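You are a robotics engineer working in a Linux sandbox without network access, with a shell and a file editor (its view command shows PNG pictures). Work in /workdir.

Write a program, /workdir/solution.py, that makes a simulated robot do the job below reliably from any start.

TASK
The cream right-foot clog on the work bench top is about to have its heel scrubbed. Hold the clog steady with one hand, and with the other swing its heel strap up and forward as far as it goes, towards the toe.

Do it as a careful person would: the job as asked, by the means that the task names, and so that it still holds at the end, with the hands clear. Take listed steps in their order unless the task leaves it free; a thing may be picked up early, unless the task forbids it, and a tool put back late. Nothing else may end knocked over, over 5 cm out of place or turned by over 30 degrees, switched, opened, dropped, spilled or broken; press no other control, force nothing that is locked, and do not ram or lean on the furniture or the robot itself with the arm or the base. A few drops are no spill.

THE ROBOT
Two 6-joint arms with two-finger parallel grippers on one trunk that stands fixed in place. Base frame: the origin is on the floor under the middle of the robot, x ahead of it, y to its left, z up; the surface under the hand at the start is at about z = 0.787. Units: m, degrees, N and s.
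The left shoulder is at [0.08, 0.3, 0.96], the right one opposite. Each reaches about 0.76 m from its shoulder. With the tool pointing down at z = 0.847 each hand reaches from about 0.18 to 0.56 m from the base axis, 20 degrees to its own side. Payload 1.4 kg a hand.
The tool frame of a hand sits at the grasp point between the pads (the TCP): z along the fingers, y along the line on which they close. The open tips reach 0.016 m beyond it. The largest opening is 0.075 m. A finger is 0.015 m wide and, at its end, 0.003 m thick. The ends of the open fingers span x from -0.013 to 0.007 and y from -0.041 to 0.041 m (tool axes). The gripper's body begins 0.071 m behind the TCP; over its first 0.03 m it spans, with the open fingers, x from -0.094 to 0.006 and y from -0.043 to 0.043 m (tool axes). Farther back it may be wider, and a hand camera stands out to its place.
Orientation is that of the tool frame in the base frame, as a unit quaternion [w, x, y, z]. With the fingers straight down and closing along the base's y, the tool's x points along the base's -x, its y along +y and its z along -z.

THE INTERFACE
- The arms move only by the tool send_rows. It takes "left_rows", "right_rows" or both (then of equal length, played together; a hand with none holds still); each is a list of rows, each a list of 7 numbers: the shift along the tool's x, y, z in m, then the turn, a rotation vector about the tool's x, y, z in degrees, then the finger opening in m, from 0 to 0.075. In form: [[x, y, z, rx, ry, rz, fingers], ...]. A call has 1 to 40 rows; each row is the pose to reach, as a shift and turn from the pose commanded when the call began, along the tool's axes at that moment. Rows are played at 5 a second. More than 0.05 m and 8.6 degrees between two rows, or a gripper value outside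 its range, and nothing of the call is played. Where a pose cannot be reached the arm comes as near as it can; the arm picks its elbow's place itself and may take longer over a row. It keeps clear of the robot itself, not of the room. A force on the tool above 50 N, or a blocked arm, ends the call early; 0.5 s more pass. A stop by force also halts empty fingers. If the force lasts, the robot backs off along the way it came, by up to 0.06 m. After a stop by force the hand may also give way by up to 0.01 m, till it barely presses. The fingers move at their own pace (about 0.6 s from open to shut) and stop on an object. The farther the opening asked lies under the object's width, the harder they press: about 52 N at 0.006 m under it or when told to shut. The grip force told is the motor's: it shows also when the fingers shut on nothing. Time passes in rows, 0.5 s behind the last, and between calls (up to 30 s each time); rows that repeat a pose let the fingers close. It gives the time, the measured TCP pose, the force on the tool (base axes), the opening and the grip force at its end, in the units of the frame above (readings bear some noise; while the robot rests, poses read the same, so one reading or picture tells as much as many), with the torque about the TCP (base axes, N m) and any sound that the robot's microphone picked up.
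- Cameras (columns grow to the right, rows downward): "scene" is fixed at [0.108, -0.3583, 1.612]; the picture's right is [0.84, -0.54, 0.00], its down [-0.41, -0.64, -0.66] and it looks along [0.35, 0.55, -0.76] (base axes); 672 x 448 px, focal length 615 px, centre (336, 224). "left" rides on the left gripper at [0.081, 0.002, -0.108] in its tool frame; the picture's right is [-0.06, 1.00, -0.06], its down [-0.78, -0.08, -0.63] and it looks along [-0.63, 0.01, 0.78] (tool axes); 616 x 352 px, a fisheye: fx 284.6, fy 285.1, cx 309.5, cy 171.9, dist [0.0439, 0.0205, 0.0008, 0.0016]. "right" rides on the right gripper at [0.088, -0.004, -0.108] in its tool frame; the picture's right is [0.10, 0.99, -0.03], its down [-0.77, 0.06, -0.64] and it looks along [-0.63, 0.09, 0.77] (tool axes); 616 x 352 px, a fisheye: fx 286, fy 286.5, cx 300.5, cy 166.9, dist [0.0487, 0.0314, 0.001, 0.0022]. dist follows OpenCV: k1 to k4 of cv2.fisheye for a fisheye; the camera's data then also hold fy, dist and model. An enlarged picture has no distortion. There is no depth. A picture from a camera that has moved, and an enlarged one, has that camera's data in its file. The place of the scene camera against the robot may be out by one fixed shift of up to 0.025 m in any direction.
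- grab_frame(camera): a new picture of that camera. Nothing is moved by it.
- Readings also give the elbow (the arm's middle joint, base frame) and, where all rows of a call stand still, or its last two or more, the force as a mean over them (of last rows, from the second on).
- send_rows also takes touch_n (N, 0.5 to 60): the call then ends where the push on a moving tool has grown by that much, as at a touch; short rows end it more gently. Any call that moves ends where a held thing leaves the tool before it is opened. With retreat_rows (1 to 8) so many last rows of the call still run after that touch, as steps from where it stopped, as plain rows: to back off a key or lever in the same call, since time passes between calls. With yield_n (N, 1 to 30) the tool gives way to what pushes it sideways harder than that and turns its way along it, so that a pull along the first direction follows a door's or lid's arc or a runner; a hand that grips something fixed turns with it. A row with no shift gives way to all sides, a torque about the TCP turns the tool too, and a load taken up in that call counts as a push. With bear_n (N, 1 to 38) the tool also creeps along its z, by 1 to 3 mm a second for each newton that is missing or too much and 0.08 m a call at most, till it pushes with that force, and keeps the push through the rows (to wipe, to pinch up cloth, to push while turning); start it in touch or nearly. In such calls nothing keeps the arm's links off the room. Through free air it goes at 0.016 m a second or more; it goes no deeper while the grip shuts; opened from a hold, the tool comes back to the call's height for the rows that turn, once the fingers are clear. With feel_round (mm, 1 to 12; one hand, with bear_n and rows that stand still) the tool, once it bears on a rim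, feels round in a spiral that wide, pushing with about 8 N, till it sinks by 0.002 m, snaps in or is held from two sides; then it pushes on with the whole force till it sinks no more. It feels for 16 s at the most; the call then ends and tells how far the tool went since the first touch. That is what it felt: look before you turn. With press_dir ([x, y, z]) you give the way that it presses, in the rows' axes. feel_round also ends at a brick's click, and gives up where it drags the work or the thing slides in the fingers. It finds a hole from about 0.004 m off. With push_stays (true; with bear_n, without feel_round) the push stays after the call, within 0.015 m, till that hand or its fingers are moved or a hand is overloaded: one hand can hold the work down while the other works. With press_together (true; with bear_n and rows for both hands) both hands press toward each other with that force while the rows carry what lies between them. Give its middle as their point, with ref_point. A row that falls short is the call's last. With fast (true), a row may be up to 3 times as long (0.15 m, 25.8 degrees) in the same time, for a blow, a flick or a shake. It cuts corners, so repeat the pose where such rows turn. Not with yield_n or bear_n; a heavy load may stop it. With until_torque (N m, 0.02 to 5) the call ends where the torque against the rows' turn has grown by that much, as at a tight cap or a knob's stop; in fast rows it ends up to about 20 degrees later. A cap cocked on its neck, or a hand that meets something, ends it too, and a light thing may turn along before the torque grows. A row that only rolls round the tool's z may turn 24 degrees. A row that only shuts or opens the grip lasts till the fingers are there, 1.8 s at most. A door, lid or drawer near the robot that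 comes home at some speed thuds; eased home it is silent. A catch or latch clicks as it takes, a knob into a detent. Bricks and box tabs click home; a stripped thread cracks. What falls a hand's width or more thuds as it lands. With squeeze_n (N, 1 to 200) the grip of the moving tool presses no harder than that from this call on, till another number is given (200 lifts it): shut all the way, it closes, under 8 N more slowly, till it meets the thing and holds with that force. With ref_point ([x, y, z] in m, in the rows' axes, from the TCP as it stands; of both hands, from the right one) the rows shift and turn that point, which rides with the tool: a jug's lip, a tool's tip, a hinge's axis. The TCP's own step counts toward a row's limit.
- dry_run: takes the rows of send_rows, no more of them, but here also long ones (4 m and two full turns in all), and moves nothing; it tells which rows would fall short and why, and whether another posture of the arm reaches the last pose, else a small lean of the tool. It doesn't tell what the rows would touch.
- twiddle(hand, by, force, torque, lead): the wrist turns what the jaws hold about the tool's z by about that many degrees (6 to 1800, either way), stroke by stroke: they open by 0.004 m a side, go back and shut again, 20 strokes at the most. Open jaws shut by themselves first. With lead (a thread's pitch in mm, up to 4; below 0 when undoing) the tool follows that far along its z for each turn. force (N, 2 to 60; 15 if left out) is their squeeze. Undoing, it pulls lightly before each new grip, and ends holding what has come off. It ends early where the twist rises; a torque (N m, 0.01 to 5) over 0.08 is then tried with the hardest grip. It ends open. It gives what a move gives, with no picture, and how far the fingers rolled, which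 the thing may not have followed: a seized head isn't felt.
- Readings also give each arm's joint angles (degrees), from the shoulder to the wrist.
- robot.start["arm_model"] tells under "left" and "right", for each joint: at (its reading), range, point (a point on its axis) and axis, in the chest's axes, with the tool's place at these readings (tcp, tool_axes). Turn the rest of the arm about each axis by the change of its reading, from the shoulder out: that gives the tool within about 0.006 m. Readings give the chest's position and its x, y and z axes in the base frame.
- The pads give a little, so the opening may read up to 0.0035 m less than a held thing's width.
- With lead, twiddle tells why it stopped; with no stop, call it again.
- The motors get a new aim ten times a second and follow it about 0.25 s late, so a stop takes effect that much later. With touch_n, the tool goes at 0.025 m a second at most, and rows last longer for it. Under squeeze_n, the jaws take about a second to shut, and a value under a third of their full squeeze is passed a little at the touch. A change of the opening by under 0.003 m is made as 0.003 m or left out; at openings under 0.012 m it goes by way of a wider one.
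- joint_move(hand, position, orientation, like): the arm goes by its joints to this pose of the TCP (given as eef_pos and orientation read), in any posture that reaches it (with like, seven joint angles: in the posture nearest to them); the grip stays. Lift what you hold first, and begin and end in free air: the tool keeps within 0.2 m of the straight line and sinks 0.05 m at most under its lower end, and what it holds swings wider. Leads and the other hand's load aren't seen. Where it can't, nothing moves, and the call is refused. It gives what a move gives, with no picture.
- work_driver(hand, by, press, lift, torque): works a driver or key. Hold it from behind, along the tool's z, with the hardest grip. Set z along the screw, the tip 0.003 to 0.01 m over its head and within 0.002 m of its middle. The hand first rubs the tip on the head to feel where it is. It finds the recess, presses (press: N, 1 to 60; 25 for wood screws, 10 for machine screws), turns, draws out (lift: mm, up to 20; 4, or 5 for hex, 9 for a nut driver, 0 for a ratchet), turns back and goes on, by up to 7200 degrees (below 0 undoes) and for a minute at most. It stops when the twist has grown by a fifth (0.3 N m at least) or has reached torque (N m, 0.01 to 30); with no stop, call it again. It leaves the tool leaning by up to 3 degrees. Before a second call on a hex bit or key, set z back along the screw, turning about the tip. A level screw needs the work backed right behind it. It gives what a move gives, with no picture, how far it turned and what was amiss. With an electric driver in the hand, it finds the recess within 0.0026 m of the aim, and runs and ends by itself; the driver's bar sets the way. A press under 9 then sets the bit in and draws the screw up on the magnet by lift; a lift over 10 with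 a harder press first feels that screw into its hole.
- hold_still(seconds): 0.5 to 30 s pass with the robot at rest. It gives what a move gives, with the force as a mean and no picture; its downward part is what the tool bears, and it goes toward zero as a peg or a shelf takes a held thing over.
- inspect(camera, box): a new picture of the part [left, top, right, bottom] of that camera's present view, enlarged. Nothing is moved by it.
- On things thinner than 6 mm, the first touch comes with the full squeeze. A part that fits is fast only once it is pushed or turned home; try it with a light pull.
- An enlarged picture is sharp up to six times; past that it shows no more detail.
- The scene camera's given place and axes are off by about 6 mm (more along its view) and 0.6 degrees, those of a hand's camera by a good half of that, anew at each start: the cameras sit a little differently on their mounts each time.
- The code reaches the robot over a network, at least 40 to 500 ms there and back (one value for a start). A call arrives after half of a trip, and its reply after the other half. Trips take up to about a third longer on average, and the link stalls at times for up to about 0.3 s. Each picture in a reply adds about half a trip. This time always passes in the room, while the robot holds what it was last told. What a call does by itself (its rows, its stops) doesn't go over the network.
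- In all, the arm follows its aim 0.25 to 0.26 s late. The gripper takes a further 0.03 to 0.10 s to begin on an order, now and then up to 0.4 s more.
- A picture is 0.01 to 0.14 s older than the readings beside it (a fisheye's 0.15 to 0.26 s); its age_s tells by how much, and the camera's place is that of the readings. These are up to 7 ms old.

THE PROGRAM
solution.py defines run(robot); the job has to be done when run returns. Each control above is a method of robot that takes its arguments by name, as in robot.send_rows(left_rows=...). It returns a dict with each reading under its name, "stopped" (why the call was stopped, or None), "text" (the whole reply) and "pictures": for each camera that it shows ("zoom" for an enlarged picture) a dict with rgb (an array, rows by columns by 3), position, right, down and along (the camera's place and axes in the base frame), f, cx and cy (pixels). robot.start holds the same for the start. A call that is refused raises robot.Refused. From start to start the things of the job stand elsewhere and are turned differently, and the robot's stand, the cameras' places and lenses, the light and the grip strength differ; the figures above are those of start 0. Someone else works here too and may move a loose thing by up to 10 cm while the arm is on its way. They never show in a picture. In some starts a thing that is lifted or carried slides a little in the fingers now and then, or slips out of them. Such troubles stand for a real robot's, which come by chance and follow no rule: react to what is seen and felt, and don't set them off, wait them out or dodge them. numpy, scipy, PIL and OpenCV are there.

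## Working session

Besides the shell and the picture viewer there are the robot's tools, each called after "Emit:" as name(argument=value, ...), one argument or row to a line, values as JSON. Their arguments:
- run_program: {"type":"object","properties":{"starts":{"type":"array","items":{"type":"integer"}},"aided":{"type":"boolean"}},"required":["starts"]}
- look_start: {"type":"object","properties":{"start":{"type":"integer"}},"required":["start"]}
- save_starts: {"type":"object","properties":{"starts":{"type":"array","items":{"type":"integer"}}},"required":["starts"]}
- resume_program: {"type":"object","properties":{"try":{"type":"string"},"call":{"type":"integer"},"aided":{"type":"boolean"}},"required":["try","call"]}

Start 0 reads:
time_s: 0.0
left_eef_pos: [0.3976, 0.3004, 0.8855]
left_orientation: [0.002, 0.003, 1.0, 0.003]
left_wrist_force: [0.0, -0.3, -1.1]
left_moment: [0.01, -0.01, -0.04]
left_finger_gap: 0.075
left_grip_force: 0.0
left_joint angles: [0.1, 26.7, 0.0, 93.2, 60.0, 90.3, -0.2]
left_elbow: [0.1981, 0.3, 1.196]
right_eef_pos: [0.3973, -0.2992, 0.8842]
right_orientation: [0.001, -0.006, 1.0, -0.003]
right_wrist_force: [0.2, 0.6, 1.4]
right_moment: [0.03, -0.04, -0.04]
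right_finger_gap: 0.075
right_grip_force: 0.0
right_joint angles: [0.4, 26.8, 0.0, 93.3, 59.8, 90.3, -0.3]
right_elbow: [0.199, -0.299, 1.1961]
chest position: [-0.0002, 0.0, 0.9599]
chest axes: [[1.0, 0.0, 0.0], [0.0, 1.0, 0.0], [0.0, 0.0, 1.0]]
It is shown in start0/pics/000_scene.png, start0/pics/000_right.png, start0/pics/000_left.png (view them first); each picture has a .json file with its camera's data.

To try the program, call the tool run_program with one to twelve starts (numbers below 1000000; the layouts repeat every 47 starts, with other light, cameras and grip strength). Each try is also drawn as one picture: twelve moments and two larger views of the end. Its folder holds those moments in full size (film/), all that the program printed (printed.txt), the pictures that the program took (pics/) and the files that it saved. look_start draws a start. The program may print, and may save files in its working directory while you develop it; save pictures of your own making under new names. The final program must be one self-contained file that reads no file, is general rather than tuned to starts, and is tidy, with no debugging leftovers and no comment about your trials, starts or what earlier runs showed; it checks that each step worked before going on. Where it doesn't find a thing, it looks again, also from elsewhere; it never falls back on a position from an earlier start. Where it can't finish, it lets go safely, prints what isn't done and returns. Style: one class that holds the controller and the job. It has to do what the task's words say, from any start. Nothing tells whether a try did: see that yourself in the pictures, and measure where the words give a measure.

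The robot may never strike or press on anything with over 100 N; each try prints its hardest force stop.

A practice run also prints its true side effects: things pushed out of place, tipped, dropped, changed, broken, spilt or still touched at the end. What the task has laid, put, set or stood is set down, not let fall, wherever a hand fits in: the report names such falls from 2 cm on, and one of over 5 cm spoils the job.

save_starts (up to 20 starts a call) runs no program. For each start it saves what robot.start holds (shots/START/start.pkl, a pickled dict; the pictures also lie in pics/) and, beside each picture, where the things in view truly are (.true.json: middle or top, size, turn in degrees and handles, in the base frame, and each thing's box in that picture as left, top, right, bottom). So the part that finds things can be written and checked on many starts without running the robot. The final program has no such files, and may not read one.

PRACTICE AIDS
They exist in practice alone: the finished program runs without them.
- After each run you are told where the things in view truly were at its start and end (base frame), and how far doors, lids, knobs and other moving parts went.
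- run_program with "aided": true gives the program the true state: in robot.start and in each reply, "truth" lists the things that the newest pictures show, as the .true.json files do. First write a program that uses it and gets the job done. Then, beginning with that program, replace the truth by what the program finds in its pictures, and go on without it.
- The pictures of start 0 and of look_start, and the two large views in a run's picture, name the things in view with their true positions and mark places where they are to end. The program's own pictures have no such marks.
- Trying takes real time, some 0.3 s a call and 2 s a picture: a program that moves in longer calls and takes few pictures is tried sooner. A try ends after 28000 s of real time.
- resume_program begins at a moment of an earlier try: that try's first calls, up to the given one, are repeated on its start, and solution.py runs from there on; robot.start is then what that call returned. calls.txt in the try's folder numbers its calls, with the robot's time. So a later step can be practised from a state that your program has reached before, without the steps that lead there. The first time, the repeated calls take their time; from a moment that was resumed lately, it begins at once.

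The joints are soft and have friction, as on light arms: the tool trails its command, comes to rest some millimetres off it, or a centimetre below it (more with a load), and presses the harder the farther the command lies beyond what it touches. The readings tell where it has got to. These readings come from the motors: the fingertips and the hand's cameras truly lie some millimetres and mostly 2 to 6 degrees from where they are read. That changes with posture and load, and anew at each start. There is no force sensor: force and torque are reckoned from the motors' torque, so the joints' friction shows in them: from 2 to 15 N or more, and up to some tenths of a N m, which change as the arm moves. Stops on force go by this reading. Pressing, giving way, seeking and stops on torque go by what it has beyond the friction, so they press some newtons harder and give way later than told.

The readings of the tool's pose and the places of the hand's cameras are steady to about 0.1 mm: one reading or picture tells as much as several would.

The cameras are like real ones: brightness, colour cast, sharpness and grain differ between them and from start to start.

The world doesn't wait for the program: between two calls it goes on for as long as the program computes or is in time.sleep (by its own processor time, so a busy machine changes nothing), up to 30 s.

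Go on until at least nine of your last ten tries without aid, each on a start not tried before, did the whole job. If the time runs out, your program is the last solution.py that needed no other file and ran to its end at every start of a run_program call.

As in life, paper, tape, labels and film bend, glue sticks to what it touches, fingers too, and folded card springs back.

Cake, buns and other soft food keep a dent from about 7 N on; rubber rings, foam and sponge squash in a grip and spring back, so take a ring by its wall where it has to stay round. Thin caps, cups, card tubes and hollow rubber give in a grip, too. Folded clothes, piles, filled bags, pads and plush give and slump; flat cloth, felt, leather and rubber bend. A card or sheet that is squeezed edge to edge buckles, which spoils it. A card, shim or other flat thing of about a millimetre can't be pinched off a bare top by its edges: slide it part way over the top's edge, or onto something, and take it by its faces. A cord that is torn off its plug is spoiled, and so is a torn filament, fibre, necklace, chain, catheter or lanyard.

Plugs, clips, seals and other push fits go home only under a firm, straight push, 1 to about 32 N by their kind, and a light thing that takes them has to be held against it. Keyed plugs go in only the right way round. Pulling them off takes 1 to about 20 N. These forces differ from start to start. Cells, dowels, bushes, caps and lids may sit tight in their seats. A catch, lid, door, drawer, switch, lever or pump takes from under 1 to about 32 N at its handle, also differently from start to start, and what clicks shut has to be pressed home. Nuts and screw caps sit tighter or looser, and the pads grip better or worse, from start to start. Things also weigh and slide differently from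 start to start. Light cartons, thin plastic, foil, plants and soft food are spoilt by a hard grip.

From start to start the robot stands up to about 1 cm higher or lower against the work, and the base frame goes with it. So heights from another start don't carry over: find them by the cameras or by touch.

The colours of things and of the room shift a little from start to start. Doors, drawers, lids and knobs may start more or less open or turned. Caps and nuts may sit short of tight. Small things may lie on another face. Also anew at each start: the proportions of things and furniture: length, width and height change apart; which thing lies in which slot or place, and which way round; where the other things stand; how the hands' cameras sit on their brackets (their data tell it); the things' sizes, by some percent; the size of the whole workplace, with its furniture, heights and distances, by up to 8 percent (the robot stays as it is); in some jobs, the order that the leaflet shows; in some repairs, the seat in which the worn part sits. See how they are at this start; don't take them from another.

```bash
cd /workdir && ls -laR . | head -50 && cat start0/pics/*.json; nproc; python3 -c "import cv2, scipy, numpy; print(cv2.__version__, scipy.__version__, numpy.__version__)"; pip list 2>/dev/null
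```

```text
.:
total 16
drwxr-xr-x  4 agent agent 4096 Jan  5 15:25 .
drwxr-xr-x 22 root  root  4096 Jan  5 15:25 ..
drwxr-xr-x  2 agent agent 4096 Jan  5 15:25 pics
drwxr-xr-x  3 agent agent 4096 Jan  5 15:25 start0

./pics:
total 8
drwxr-xr-x 2 agent agent 4096 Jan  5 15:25 .
drwxr-xr-x 4 agent agent 4096 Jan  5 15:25 ..

./start0:
total 12
drwxr-xr-x 3 agent agent 4096 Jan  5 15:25 .
drwxr-xr-x 4 agent agent 4096 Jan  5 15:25 ..
drwxr-xr-x 2 agent agent 4096 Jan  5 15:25 pics

./start0/pics:
total 976
drwxr-xr-x 2 agent agent   4096 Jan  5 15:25 .
drwxr-xr-x 3 agent agent   4096 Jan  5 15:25 ..
-rw-r--r-- 1 agent agent    272 Jan  1  1970 000_left.json
-rw-r--r-- 1 agent agent 254096 Jan  1  1970 000_left.png
-rw-r--r-- 1 agent agent    272 Jan  1  1970 000_right.json
-rw-r--r-- 1 agent agent 304694 Jan  1  1970 000_right.png
-rw-r--r-- 1 agent agent    197 Jan  1  1970 000_scene.json
-rw-r--r-- 1 agent agent 412204 Jan  1  1970 000_scene.png
{"position": [0.3166, 0.302, 0.9946], "right": [0.0654, 0.9959, 0.0624], "down": [0.7736, -0.0902, 0.6272], "along": [0.6303, 0.0073, -0.7764], "f": 284.6, "cx": 309.5, "cy": 171.9, "fy": 285.1, "dist": [0.0439, 0.0205, 0.0008, 0.0016], "model": "fisheye", "age_s": 0.195}{"position": [0.3096, -0.3038, 0.9925], "right": [-0.1167, 0.9927, 0.0296], "down": [0.7645, 0.0709, 0.6407], "along": [0.634, 0.0974, -0.7672], "f": 286.0, "cx": 300.5, "cy": 166.9, "fy": 286.5, "dist": [0.0487, 0.0314, 0.001, 0.0022], "model": "fisheye", "age_s": 0.176}{"position": [0.108, -0.3583, 1.612], "right": [0.8439, -0.5365, 0.0], "down": [-0.4052, -0.6374, -0.6554], "along": [0.3516, 0.5531, -0.7553], "f": 615.4, "cx": 336.0, "cy": 224.0, "age_s": 0.093}2
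4.12.0 1.16.1 2.3.5
```

View /workdir/start0/pics/000_scene.png

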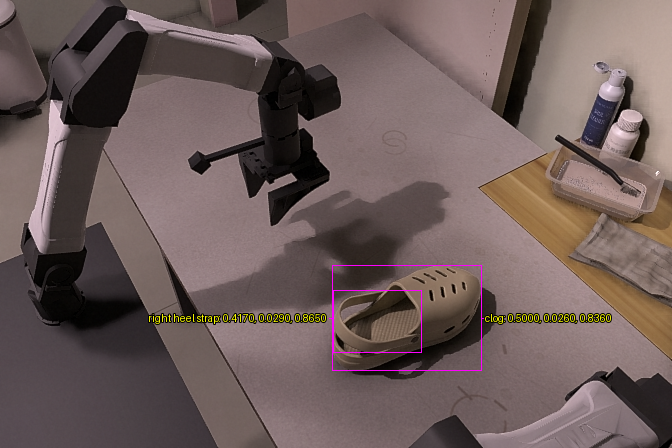

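View /workdir/start0/pics/000_right.png

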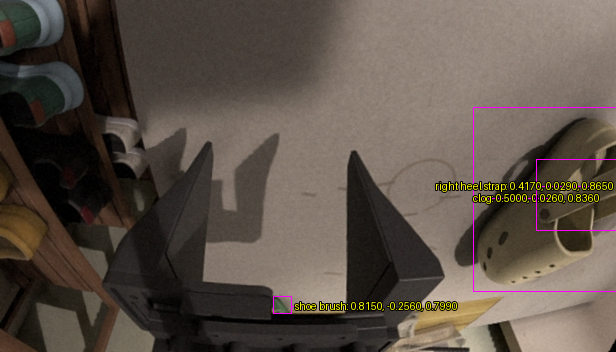

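View /workdir/start0/pics/000_left.png

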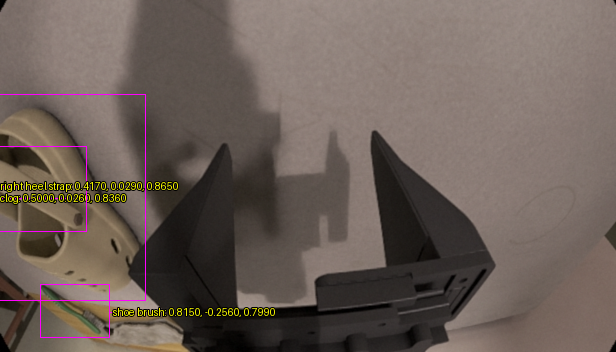

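Emit:
save_starts(
  starts=[0,1,2,3,4,5,6,7,8,9,10,11,12,13,14,15,16,17,18,19],
)

```text
shots/0: start.pkl, pics/000_scene.true.json, pics/000_right.true.json, pics/000_left.true.json
shots/1: start.pkl, pics/000_scene.true.json, pics/000_right.true.json, pics/000_left.true.json
shots/2: start.pkl, pics/000_scene.true.json, pics/000_right.true.json, pics/000_left.true.json
shots/3: start.pkl, pics/000_scene.true.json, pics/000_right.true.json, pics/000_left.true.json
shots/4: start.pkl, pics/000_scene.true.json, pics/000_right.true.json, pics/000_left.true.json
shots/5: start.pkl, pics/000_scene.true.json, pics/000_right.true.json, pics/000_left.true.json
shots/6: start.pkl, pics/000_scene.true.json, pics/000_right.true.json, pics/000_left.true.json
shots/7: start.pkl, pics/000_scene.true.json, pics/000_right.true.json, pics/000_left.true.json
shots/8: start.pkl, pics/000_scene.true.json, pics/000_right.true.json, pics/000_left.true.json
shots/9: start.pkl, pics/000_scene.true.json, pics/000_right.true.json, pics/000_left.true.json
shots/10: start.pkl, pics/000_scene.true.json, pics/000_right.true.json, pics/000_left.true.json
shots/11: start.pkl, pics/000_scene.true.json, pics/000_right.true.json, pics/000_left.true.json
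shots/12: start.pkl, pics/000_scene.true.json, pics/000_right.true.json, pics/000_left.true.json
shots/13: start.pkl, pics/000_scene.true.json, pics/000_right.true.json, pics/000_left.true.json
shots/14: start.pkl, pics/000_scene.true.json, pics/000_right.true.json, pics/000_left.true.json
shots/15: start.pkl, pics/000_scene.true.json, pics/000_right.true.json, pics/000_left.true.json
shots/16: start.pkl, pics/000_scene.true.json, pics/000_right.true.json, pics/000_left.true.json
shots/17: start.pkl, pics/000_scene.true.json, pics/000_right.true.json, pics/000_left.true.json
shots/18: start.pkl, pics/000_scene.true.json, pics/000_right.true.json, pics/000_left.true.json
shots/19: start.pkl, pics/000_scene.true.json, pics/000_right.true.json, pics/000_left.true.json
```

Emit:
look_start(
  start=1,
)

```text
time_s: 0.0
left_eef_pos: [0.3089, 0.1251, 0.9871]
left_orientation: [0.0, 0.001, 1.0, -0.005]
left_wrist_force: [-0.2, 0.7, -1.6]
left_moment: [0.0, -0.02, -0.02]
left_finger_gap: 0.0752
left_grip_force: 0.1
left_joint angles: [30.6, 14.9, 0.0, 86.0, 78.8, 89.5, 30.5]
left_elbow: [0.136, 0.2549, 1.2152]
right_eef_pos: [0.3354, -0.2072, 0.987]
right_orientation: [-0.001, 0.001, 1.0, 0.003]
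right_wrist_force: [0.3, -0.8, 0.0]
right_moment: [0.01, 0.01, -0.03]
right_finger_gap: 0.0752
right_grip_force: 0.1
right_joint angles: [16.1, 13.3, 0.0, 88.2, 78.5, 89.7, 16.1]
right_elbow: [0.1369, -0.2778, 1.2171]
chest position: [-0.0, 0.0001, 0.96]
chest axes: [[1.0, -0.0002, 0.0], [0.0002, 1.0, 0.0], [0.0, 0.0, 1.0]]
pictures: runs/002_start1/pics/000_scene.png, runs/002_start1/pics/000_right.png, runs/002_start1/pics/000_left.png
```

```bash
cd /workdir && cat shots/0/pics/000_scene.true.json; echo; cat shots/1/pics/000_scene.true.json; echo; ls shots/0/pics; python3 -c "
import pickle
d=pickle.load(open('shots/0/start.pkl','rb'))
for k,v in d.items():
    if k=='pictures':
        for c,p in v.items():
            print(c,{a:(b if a!='rgb' else b.shape) for a,b in p.items()})
    else: print(k,v)
"
python3 -c "
from PIL import Image
for g in range(2):
  W=Image.new('RGB',(672*3,448*3))
  for i in range(9):
    W.paste(Image.open(f'shots/{g*9+i+1}/pics/000_scene.png'),(672*(i%3),448*(i//3)))
  W.save(f'pics/m{g}.png')
"
```

```text
{"time_s": 0.0, "things": [{"name": "clog", "centre": [0.5, 0.026, 0.836], "size": [0.263, 0.104, 0.099], "yaw": -4.0, "tilt": 0, "foot_top_z": [0.787, 0.886], "box": [332, 265, 481, 370]}, {"name": "right heel strap", "centre": [0.417, 0.029, 0.865], "handles": [[0.377, 0.035, 0.881]], "moves": "turns", "axis": [0.07, 1.0, 0.0], "pivot": [0.475, 0.028, 0.842], "now": 22.0, "shut_open": [8.0, 135.0], "box": [333, 290, 421, 352]}, {"name": "shoe brush", "centre": [0.815, -0.256, 0.799], "size": [0.17, 0.026, 0.039], "yaw": 31.0, "tilt": 14, "foot_top_z": [0.76, 0.839]}]}
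{"time_s": 0.0, "things": [{"name": "clog", "centre": [0.756, -0.116, 0.778], "size": [0.234, 0.093, 0.088], "yaw": -71.0, "tilt": 0, "foot_top_z": [0.734, 0.822], "box": [340, 271, 464, 393]}, {"name": "right heel strap", "centre": [0.73, -0.047, 0.803], "handles": [[0.72, -0.013, 0.818]], "moves": "turns", "axis": [0.94, 0.33, 0.0], "pivot": [0.749, -0.094, 0.783], "now": 22.0, "shut_open": [8.0, 135.0], "box": [338, 254, 408, 332]}, {"name": "polish drawer", "centre": [0.573, -0.221, 0.623], "handles": [[0.383, -0.219, 0.636]], "moves": "slides", "axis": [-1.0, 0.01, 0.0], "now": 0.0, "shut_open": [0.0, 0.318]}]}
000_left.json
000_left.png
000_left.true.json
000_right.json
000_right.png
000_right.true.json
000_scene.json
000_scene.png
000_scene.true.json
stopped None
text time_s: 0.0
left_eef_pos: [0.3976, 0.3004, 0.8855]
left_orientation: [0.002, 0.003, 1.0, 0.003]
left_wrist_force: [0.0, -0.3, -1.1]
left_moment: [0.01, -0.01, -0.04]
left_finger_gap: 0.075
left_grip_force: 0.0
left_joint angles: [0.1, 26.7, 0.0, 93.2, 60.0, 90.3, -0.2]
left_elbow: [0.1981, 0.3, 1.196]
right_eef_pos: [0.3973, -0.2992, 0.8842]
right_orientation: [0.001, -0.006, 1.0, -0.003]
right_wrist_force: [0.2, 0.6, 1.4]
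right_moment: [0.03, -0.04, -0.04]
right_finger_gap: 0.075
right_grip_force: 0.0
right_joint angles: [0.4, 26.8, 0.0, 93.3, 59.8, 90.3, -0.3]
right_elbow: [0.199, -0.299, 1.1961]
chest position: [-0.0002, 0.0, 0.9599]
chest axes: [[1.0, 0.0, 0.0], [0.0, 1.0, 0.0], [0.0, 0.0, 1.0]]
time_s 0.0
left_eef_pos [0.3976, 0.3004, 0.8855]
left_orientation [0.002, 0.003, 1.0, 0.003]
left_wrist_force [0.0, -0.3, -1.1]
left_moment [0.01, -0.01, -0.04]
left_finger_gap 0.075
left_grip_force 0.0
left_joint angles [0.1, 26.7, 0.0, 93.2, 60.0, 90.3, -0.2]
left_elbow [0.1981, 0.3, 1.196]
right_eef_pos [0.3973, -0.2992, 0.8842]
right_orientation [0.001, -0.006, 1.0, -0.003]
right_wrist_force [0.2, 0.6, 1.4]
right_moment [0.03, -0.04, -0.04]
right_finger_gap 0.075
right_grip_force 0.0
right_joint angles [0.4, 26.8, 0.0, 93.3, 59.8, 90.3, -0.3]
right_elbow [0.199, -0.299, 1.1961]
chest position [-0.0002, 0.0, 0.9599]
chest axes [[1.0, 0.0, 0.0], [0.0, 1.0, 0.0], [0.0, 0.0, 1.0]]
scene {'position': array([ 0.108 , -0.3583,  1.612 ]), 'right': array([ 0.8439, -0.5365,  0.    ]), 'down': array([-0.4052, -0.6374, -0.6554]), 'along': array([ 0.3516,  0.5531, -0.7553]), 'f': 615.4, 'cx': 336.0, 'cy': 224.0, 'age_s': 0.093, 'rgb': (448, 672, 3)}
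right {'position': array([ 0.3096, -0.3038,  0.9925]), 'right': array([-0.1167,  0.9927,  0.0296]), 'down': array([0.7645, 0.0709, 0.6407]), 'along': array([ 0.634 ,  0.0974, -0.7672]), 'f': 286.0, 'cx': 300.5, 'cy': 166.9, 'fy': 286.5, 'dist': array([0.0487, 0.0314, 0.001 , 0.0022]), 'model': 'fisheye', 'age_s': 0.176, 'rgb': (352, 616, 3)}
left {'position': array([0.3166, 0.302 , 0.9946]), 'right': array([0.0654, 0.9959, 0.0624]), 'down': array([ 0.7736, -0.0902,  0.6272]), 'along': array([ 0.6303,  0.0073, -0.7764]), 'f': 284.6, 'cx': 309.5, 'cy': 171.9, 'fy': 285.1, 'dist': array([0.0439, 0.0205, 0.0008, 0.0016]), 'model': 'fisheye', 'age_s': 0.195, 'rgb': (352, 616, 3)}
arm_model {'left': {'at': [0.09, 26.66, 0.0, 93.21, 59.96, 90.3, -0.23], 'range': [[-148.0, 173.0], [-88.0, 118.0], [0.0, 0.0], [2.0, 175.0], [-88.0, 88.0], [2.0, 178.0], [-118.0, 118.0]], 'point': [[0.06, 0.3, -0.0409], [0.08, 0.2999, 0.0], [0.08, 0.2999, 0.0], [0.1985, 0.2998, 0.2359], [0.4408, 0.2994, 0.1659], [0.4805, 0.2994, 0.092], [0.4411, 0.2996, 0.0566]], 'axis': [[0.0, 0.0, -1.0], [0.0015, 1.0, 0.0], [0.0, 0.0, 0.0], [0.0015, 1.0, 0.0], [0.0015, 1.0, 0.0], [1.0, -0.0015, 0.0029], [-0.0029, -0.0053, 1.0]], 'slides': [False, False, False, False, False, False, False], 'tcp': [0.3975, 0.3005, -0.0745], 'tool_axes': [[-1.0, 0.0055, -0.0029], [0.0055, 1.0, 0.0053], [0.0029, 0.0053, -1.0]]}, 'right': {'at': [0.35, 26.82, 0.0, 93.31, 59.81, 90.34, -0.34], 'range': [[-148.0, 173.0], [-88.0, 118.0], [0.0, 0.0], [2.0, 175.0], [-88.0, 88.0], [2.0, 178.0], [-118.0, 118.0]], 'point': [[0.06, -0.3, -0.0409], [0.08, -0.2999, 0.0], [0.08, -0.2999, 0.0], [0.1991, -0.2991, 0.2356], [0.4411, -0.2976, 0.1646], [0.4807, -0.2974, 0.0906], [0.4412, -0.2979, 0.0553]], 'axis': [[0.0, 0.0, 1.0], [-0.0062, 1.0, 0.0],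 [0.0, 0.0, 0.0], [-0.0062, 1.0, 0.0], [-0.0062, 1.0, 0.0], [-1.0, -0.0062, -0.0012], [0.0013, -0.006, -1.0]], 'slides': [False, False, False, False, False, False, False], 'tcp': [0.3974, -0.2992, -0.0758], 'tool_axes': [[-0.9999, -0.0122, -0.0012], [-0.0122, 0.9999, -0.006], [0.0013, -0.006, -1.0]]}}
```

View /workdir/pics/m0.png

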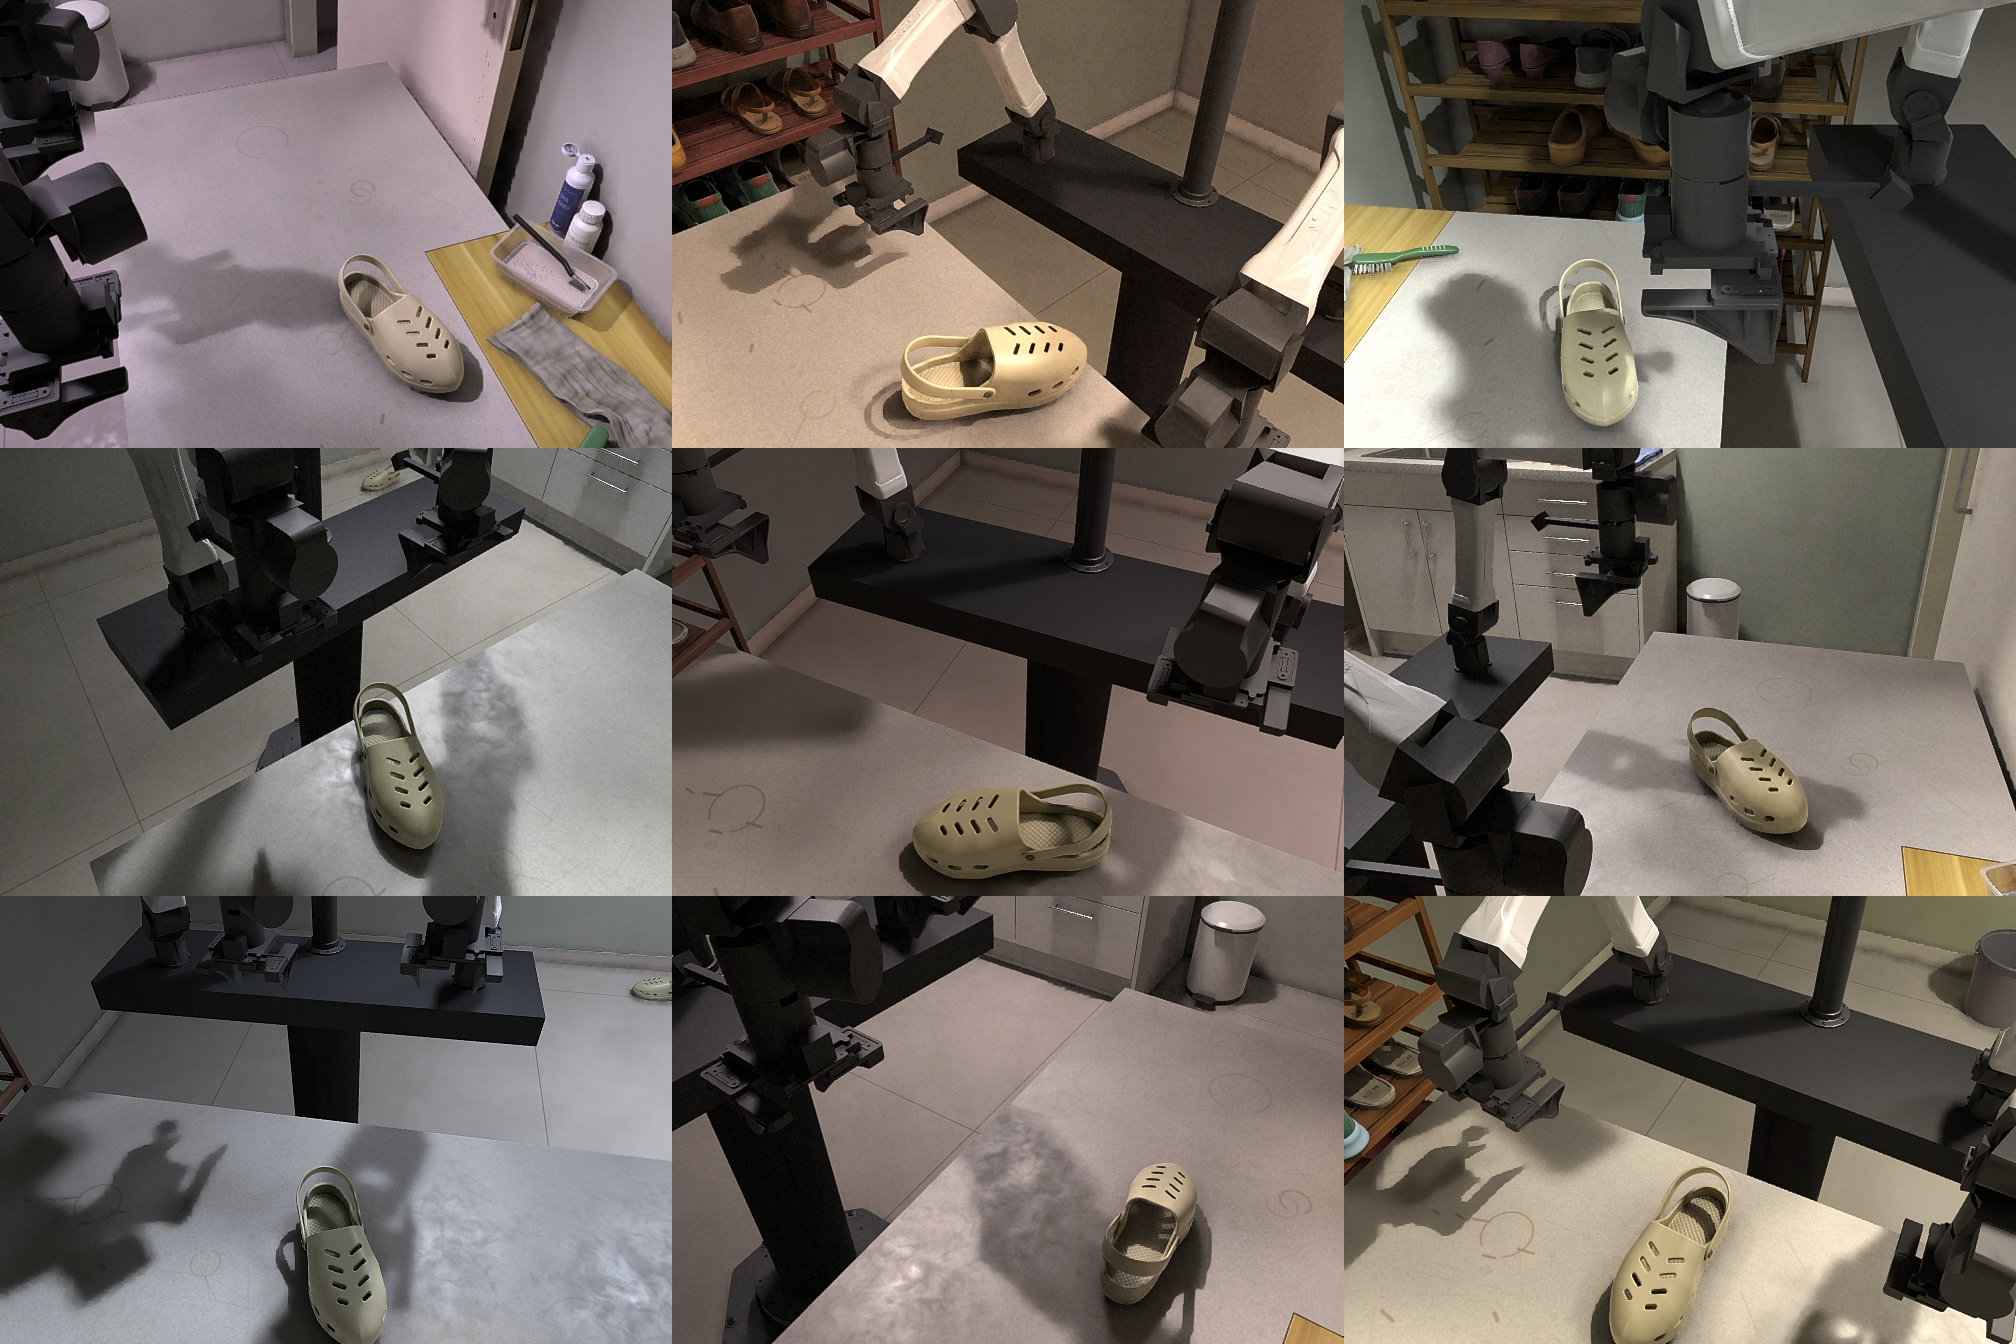

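View /workdir/pics/m1.png

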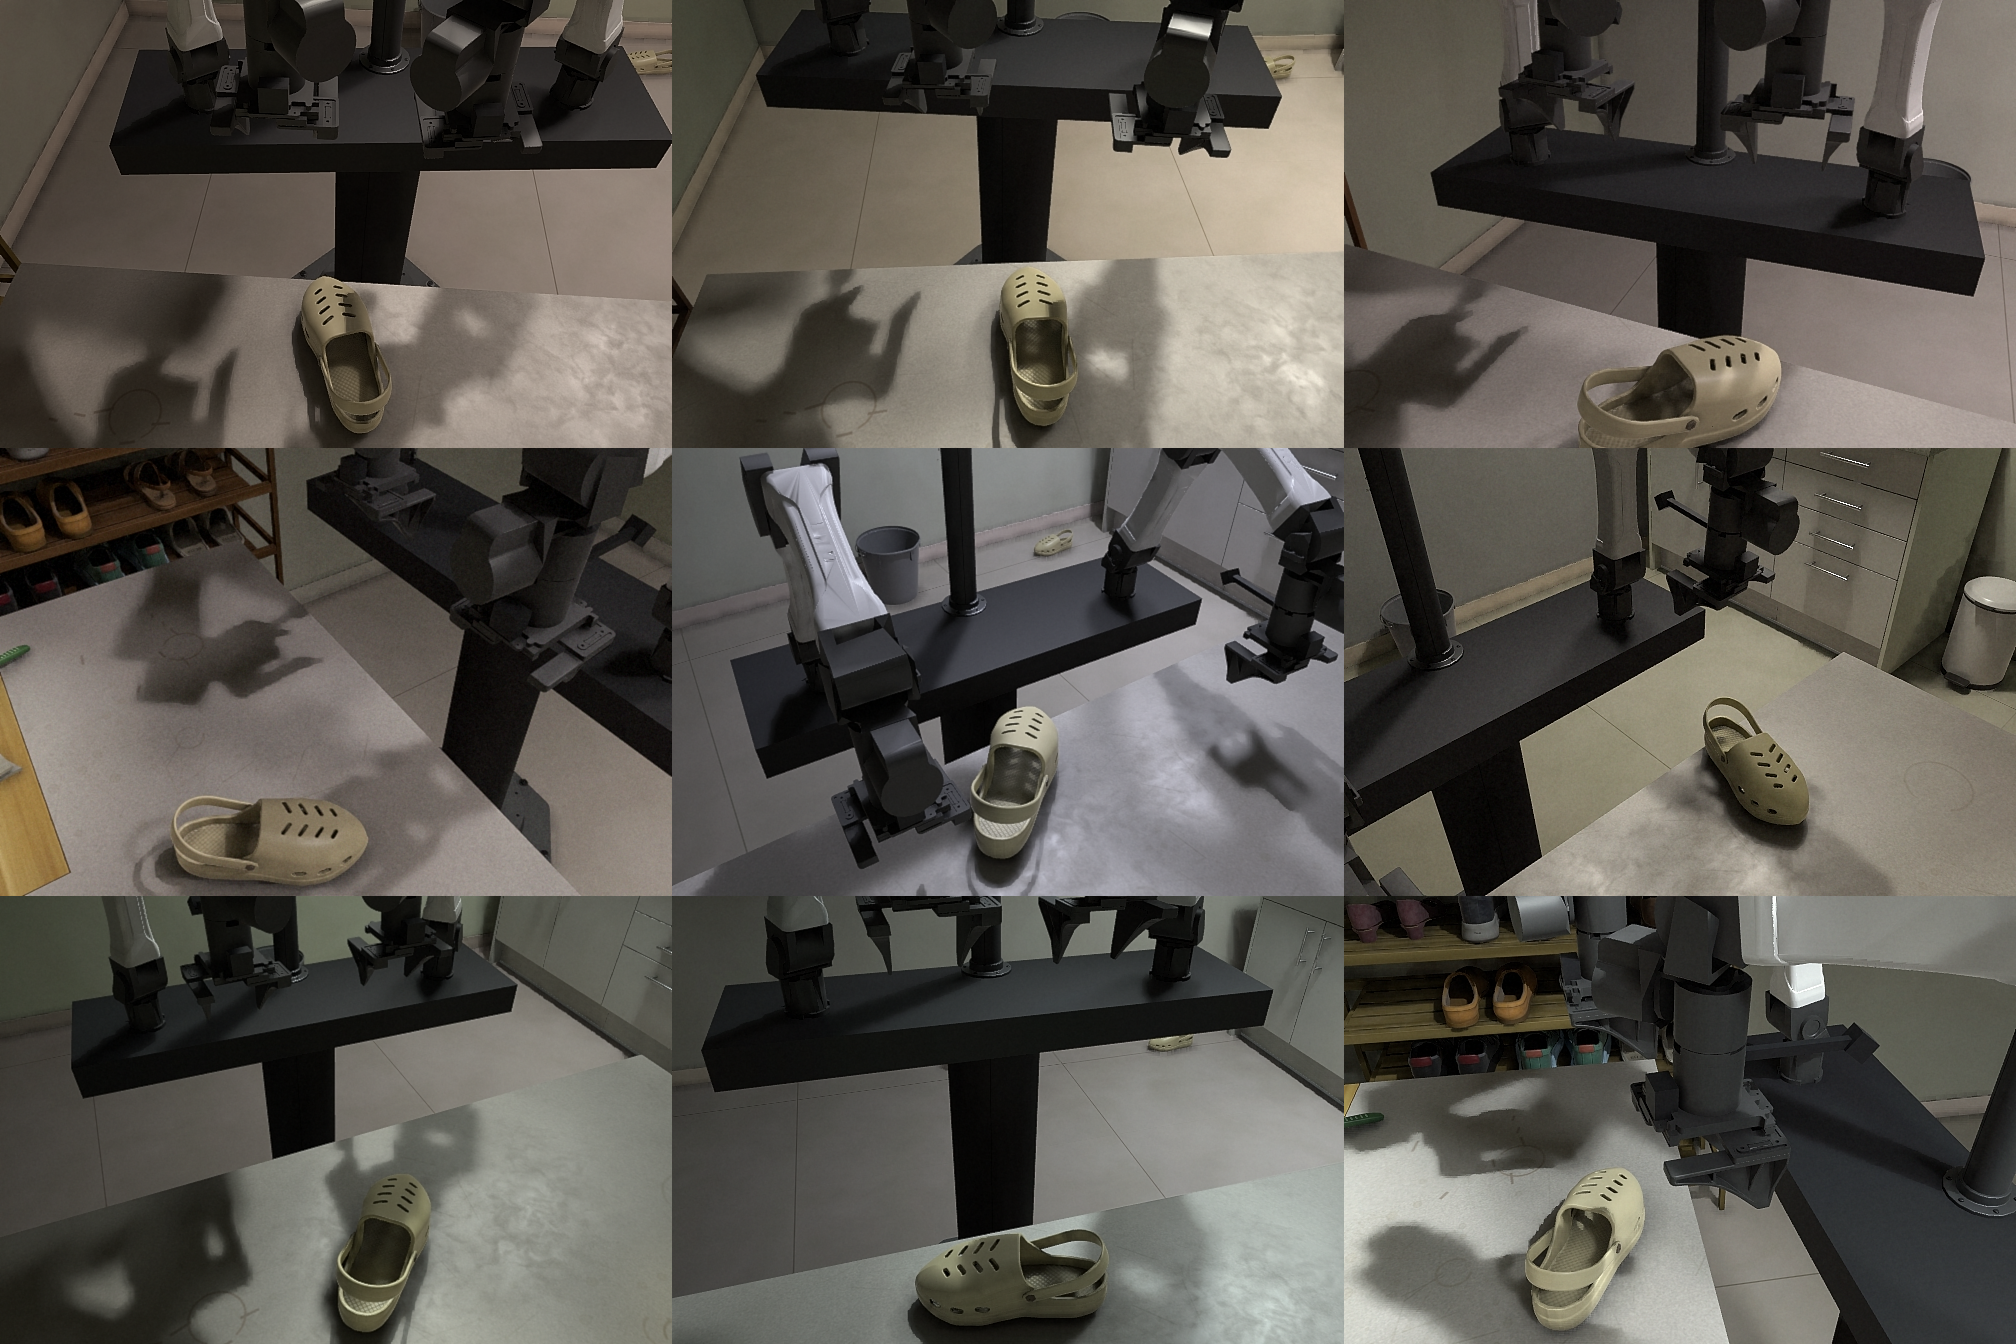

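Emit:
save_starts(
  starts=[20,21,22,23,24,25,26,27,28,29,30,31,32,33,34,35,36,37,38,39],
)

```text
shots/20: start.pkl, pics/000_scene.true.json, pics/000_right.true.json, pics/000_left.true.json
shots/21: start.pkl, pics/000_scene.true.json, pics/000_right.true.json, pics/000_left.true.json
shots/22: start.pkl, pics/000_scene.true.json, pics/000_right.true.json, pics/000_left.true.json
shots/23: start.pkl, pics/000_scene.true.json, pics/000_right.true.json, pics/000_left.true.json
shots/24: start.pkl, pics/000_scene.true.json, pics/000_right.true.json, pics/000_left.true.json
shots/25: start.pkl, pics/000_scene.true.json, pics/000_right.true.json, pics/000_left.true.json
shots/26: start.pkl, pics/000_scene.true.json, pics/000_right.true.json, pics/000_left.true.json
shots/27: start.pkl, pics/000_scene.true.json, pics/000_right.true.json, pics/000_left.true.json
shots/28: start.pkl, pics/000_scene.true.json, pics/000_right.true.json, pics/000_left.true.json
shots/29: start.pkl, pics/000_scene.true.json, pics/000_right.true.json, pics/000_left.true.json
shots/30: start.pkl, pics/000_scene.true.json, pics/000_right.true.json, pics/000_left.true.json
shots/31: start.pkl, pics/000_scene.true.json, pics/000_right.true.json, pics/000_left.true.json
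shots/32: start.pkl, pics/000_scene.true.json, pics/000_right.true.json, pics/000_left.true.json
shots/33: start.pkl, pics/000_scene.true.json, pics/000_right.true.json, pics/000_left.true.json
shots/34: start.pkl, pics/000_scene.true.json, pics/000_right.true.json, pics/000_left.true.json
shots/35: start.pkl, pics/000_scene.true.json, pics/000_right.true.json, pics/000_left.true.json
shots/36: start.pkl, pics/000_scene.true.json, pics/000_right.true.json, pics/000_left.true.json
shots/37: start.pkl, pics/000_scene.true.json, pics/000_right.true.json, pics/000_left.true.json
shots/38: start.pkl, pics/000_scene.true.json, pics/000_right.true.json, pics/000_left.true.json
shots/39: start.pkl, pics/000_scene.true.json, pics/000_right.true.json, pics/000_left.true.json
```

Emit:
save_starts(
  starts=[40,41,42,43,44,45,46,47,48,49,50,51,52,53,54,55,56,57,58,59],
)

```text
shots/40: start.pkl, pics/000_scene.true.json, pics/000_right.true.json, pics/000_left.true.json
shots/41: start.pkl, pics/000_scene.true.json, pics/000_right.true.json, pics/000_left.true.json
shots/42: start.pkl, pics/000_scene.true.json, pics/000_right.true.json, pics/000_left.true.json
shots/43: start.pkl, pics/000_scene.true.json, pics/000_right.true.json, pics/000_left.true.json
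shots/44: start.pkl, pics/000_scene.true.json, pics/000_right.true.json, pics/000_left.true.json
shots/45: start.pkl, pics/000_scene.true.json, pics/000_right.true.json, pics/000_left.true.json
shots/46: start.pkl, pics/000_scene.true.json, pics/000_right.true.json, pics/000_left.true.json
shots/47: start.pkl, pics/000_scene.true.json, pics/000_right.true.json, pics/000_left.true.json
shots/48: start.pkl, pics/000_scene.true.json, pics/000_right.true.json, pics/000_left.true.json
shots/49: start.pkl, pics/000_scene.true.json, pics/000_right.true.json, pics/000_left.true.json
shots/50: start.pkl, pics/000_scene.true.json, pics/000_right.true.json, pics/000_left.true.json
shots/51: start.pkl, pics/000_scene.true.json, pics/000_right.true.json, pics/000_left.true.json
shots/52: start.pkl, pics/000_scene.true.json, pics/000_right.true.json, pics/000_left.true.json
shots/53: start.pkl, pics/000_scene.true.json, pics/000_right.true.json, pics/000_left.true.json
shots/54: start.pkl, pics/000_scene.true.json, pics/000_right.true.json, pics/000_left.true.json
shots/55: start.pkl, pics/000_scene.true.json, pics/000_right.true.json, pics/000_left.true.json
shots/56: start.pkl, pics/000_scene.true.json, pics/000_right.true.json, pics/000_left.true.json
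shots/57: start.pkl, pics/000_scene.true.json, pics/000_right.true.json, pics/000_left.true.json
shots/58: start.pkl, pics/000_scene.true.json, pics/000_right.true.json, pics/000_left.true.json
shots/59: start.pkl, pics/000_scene.true.json, pics/000_right.true.json, pics/000_left.true.json
```

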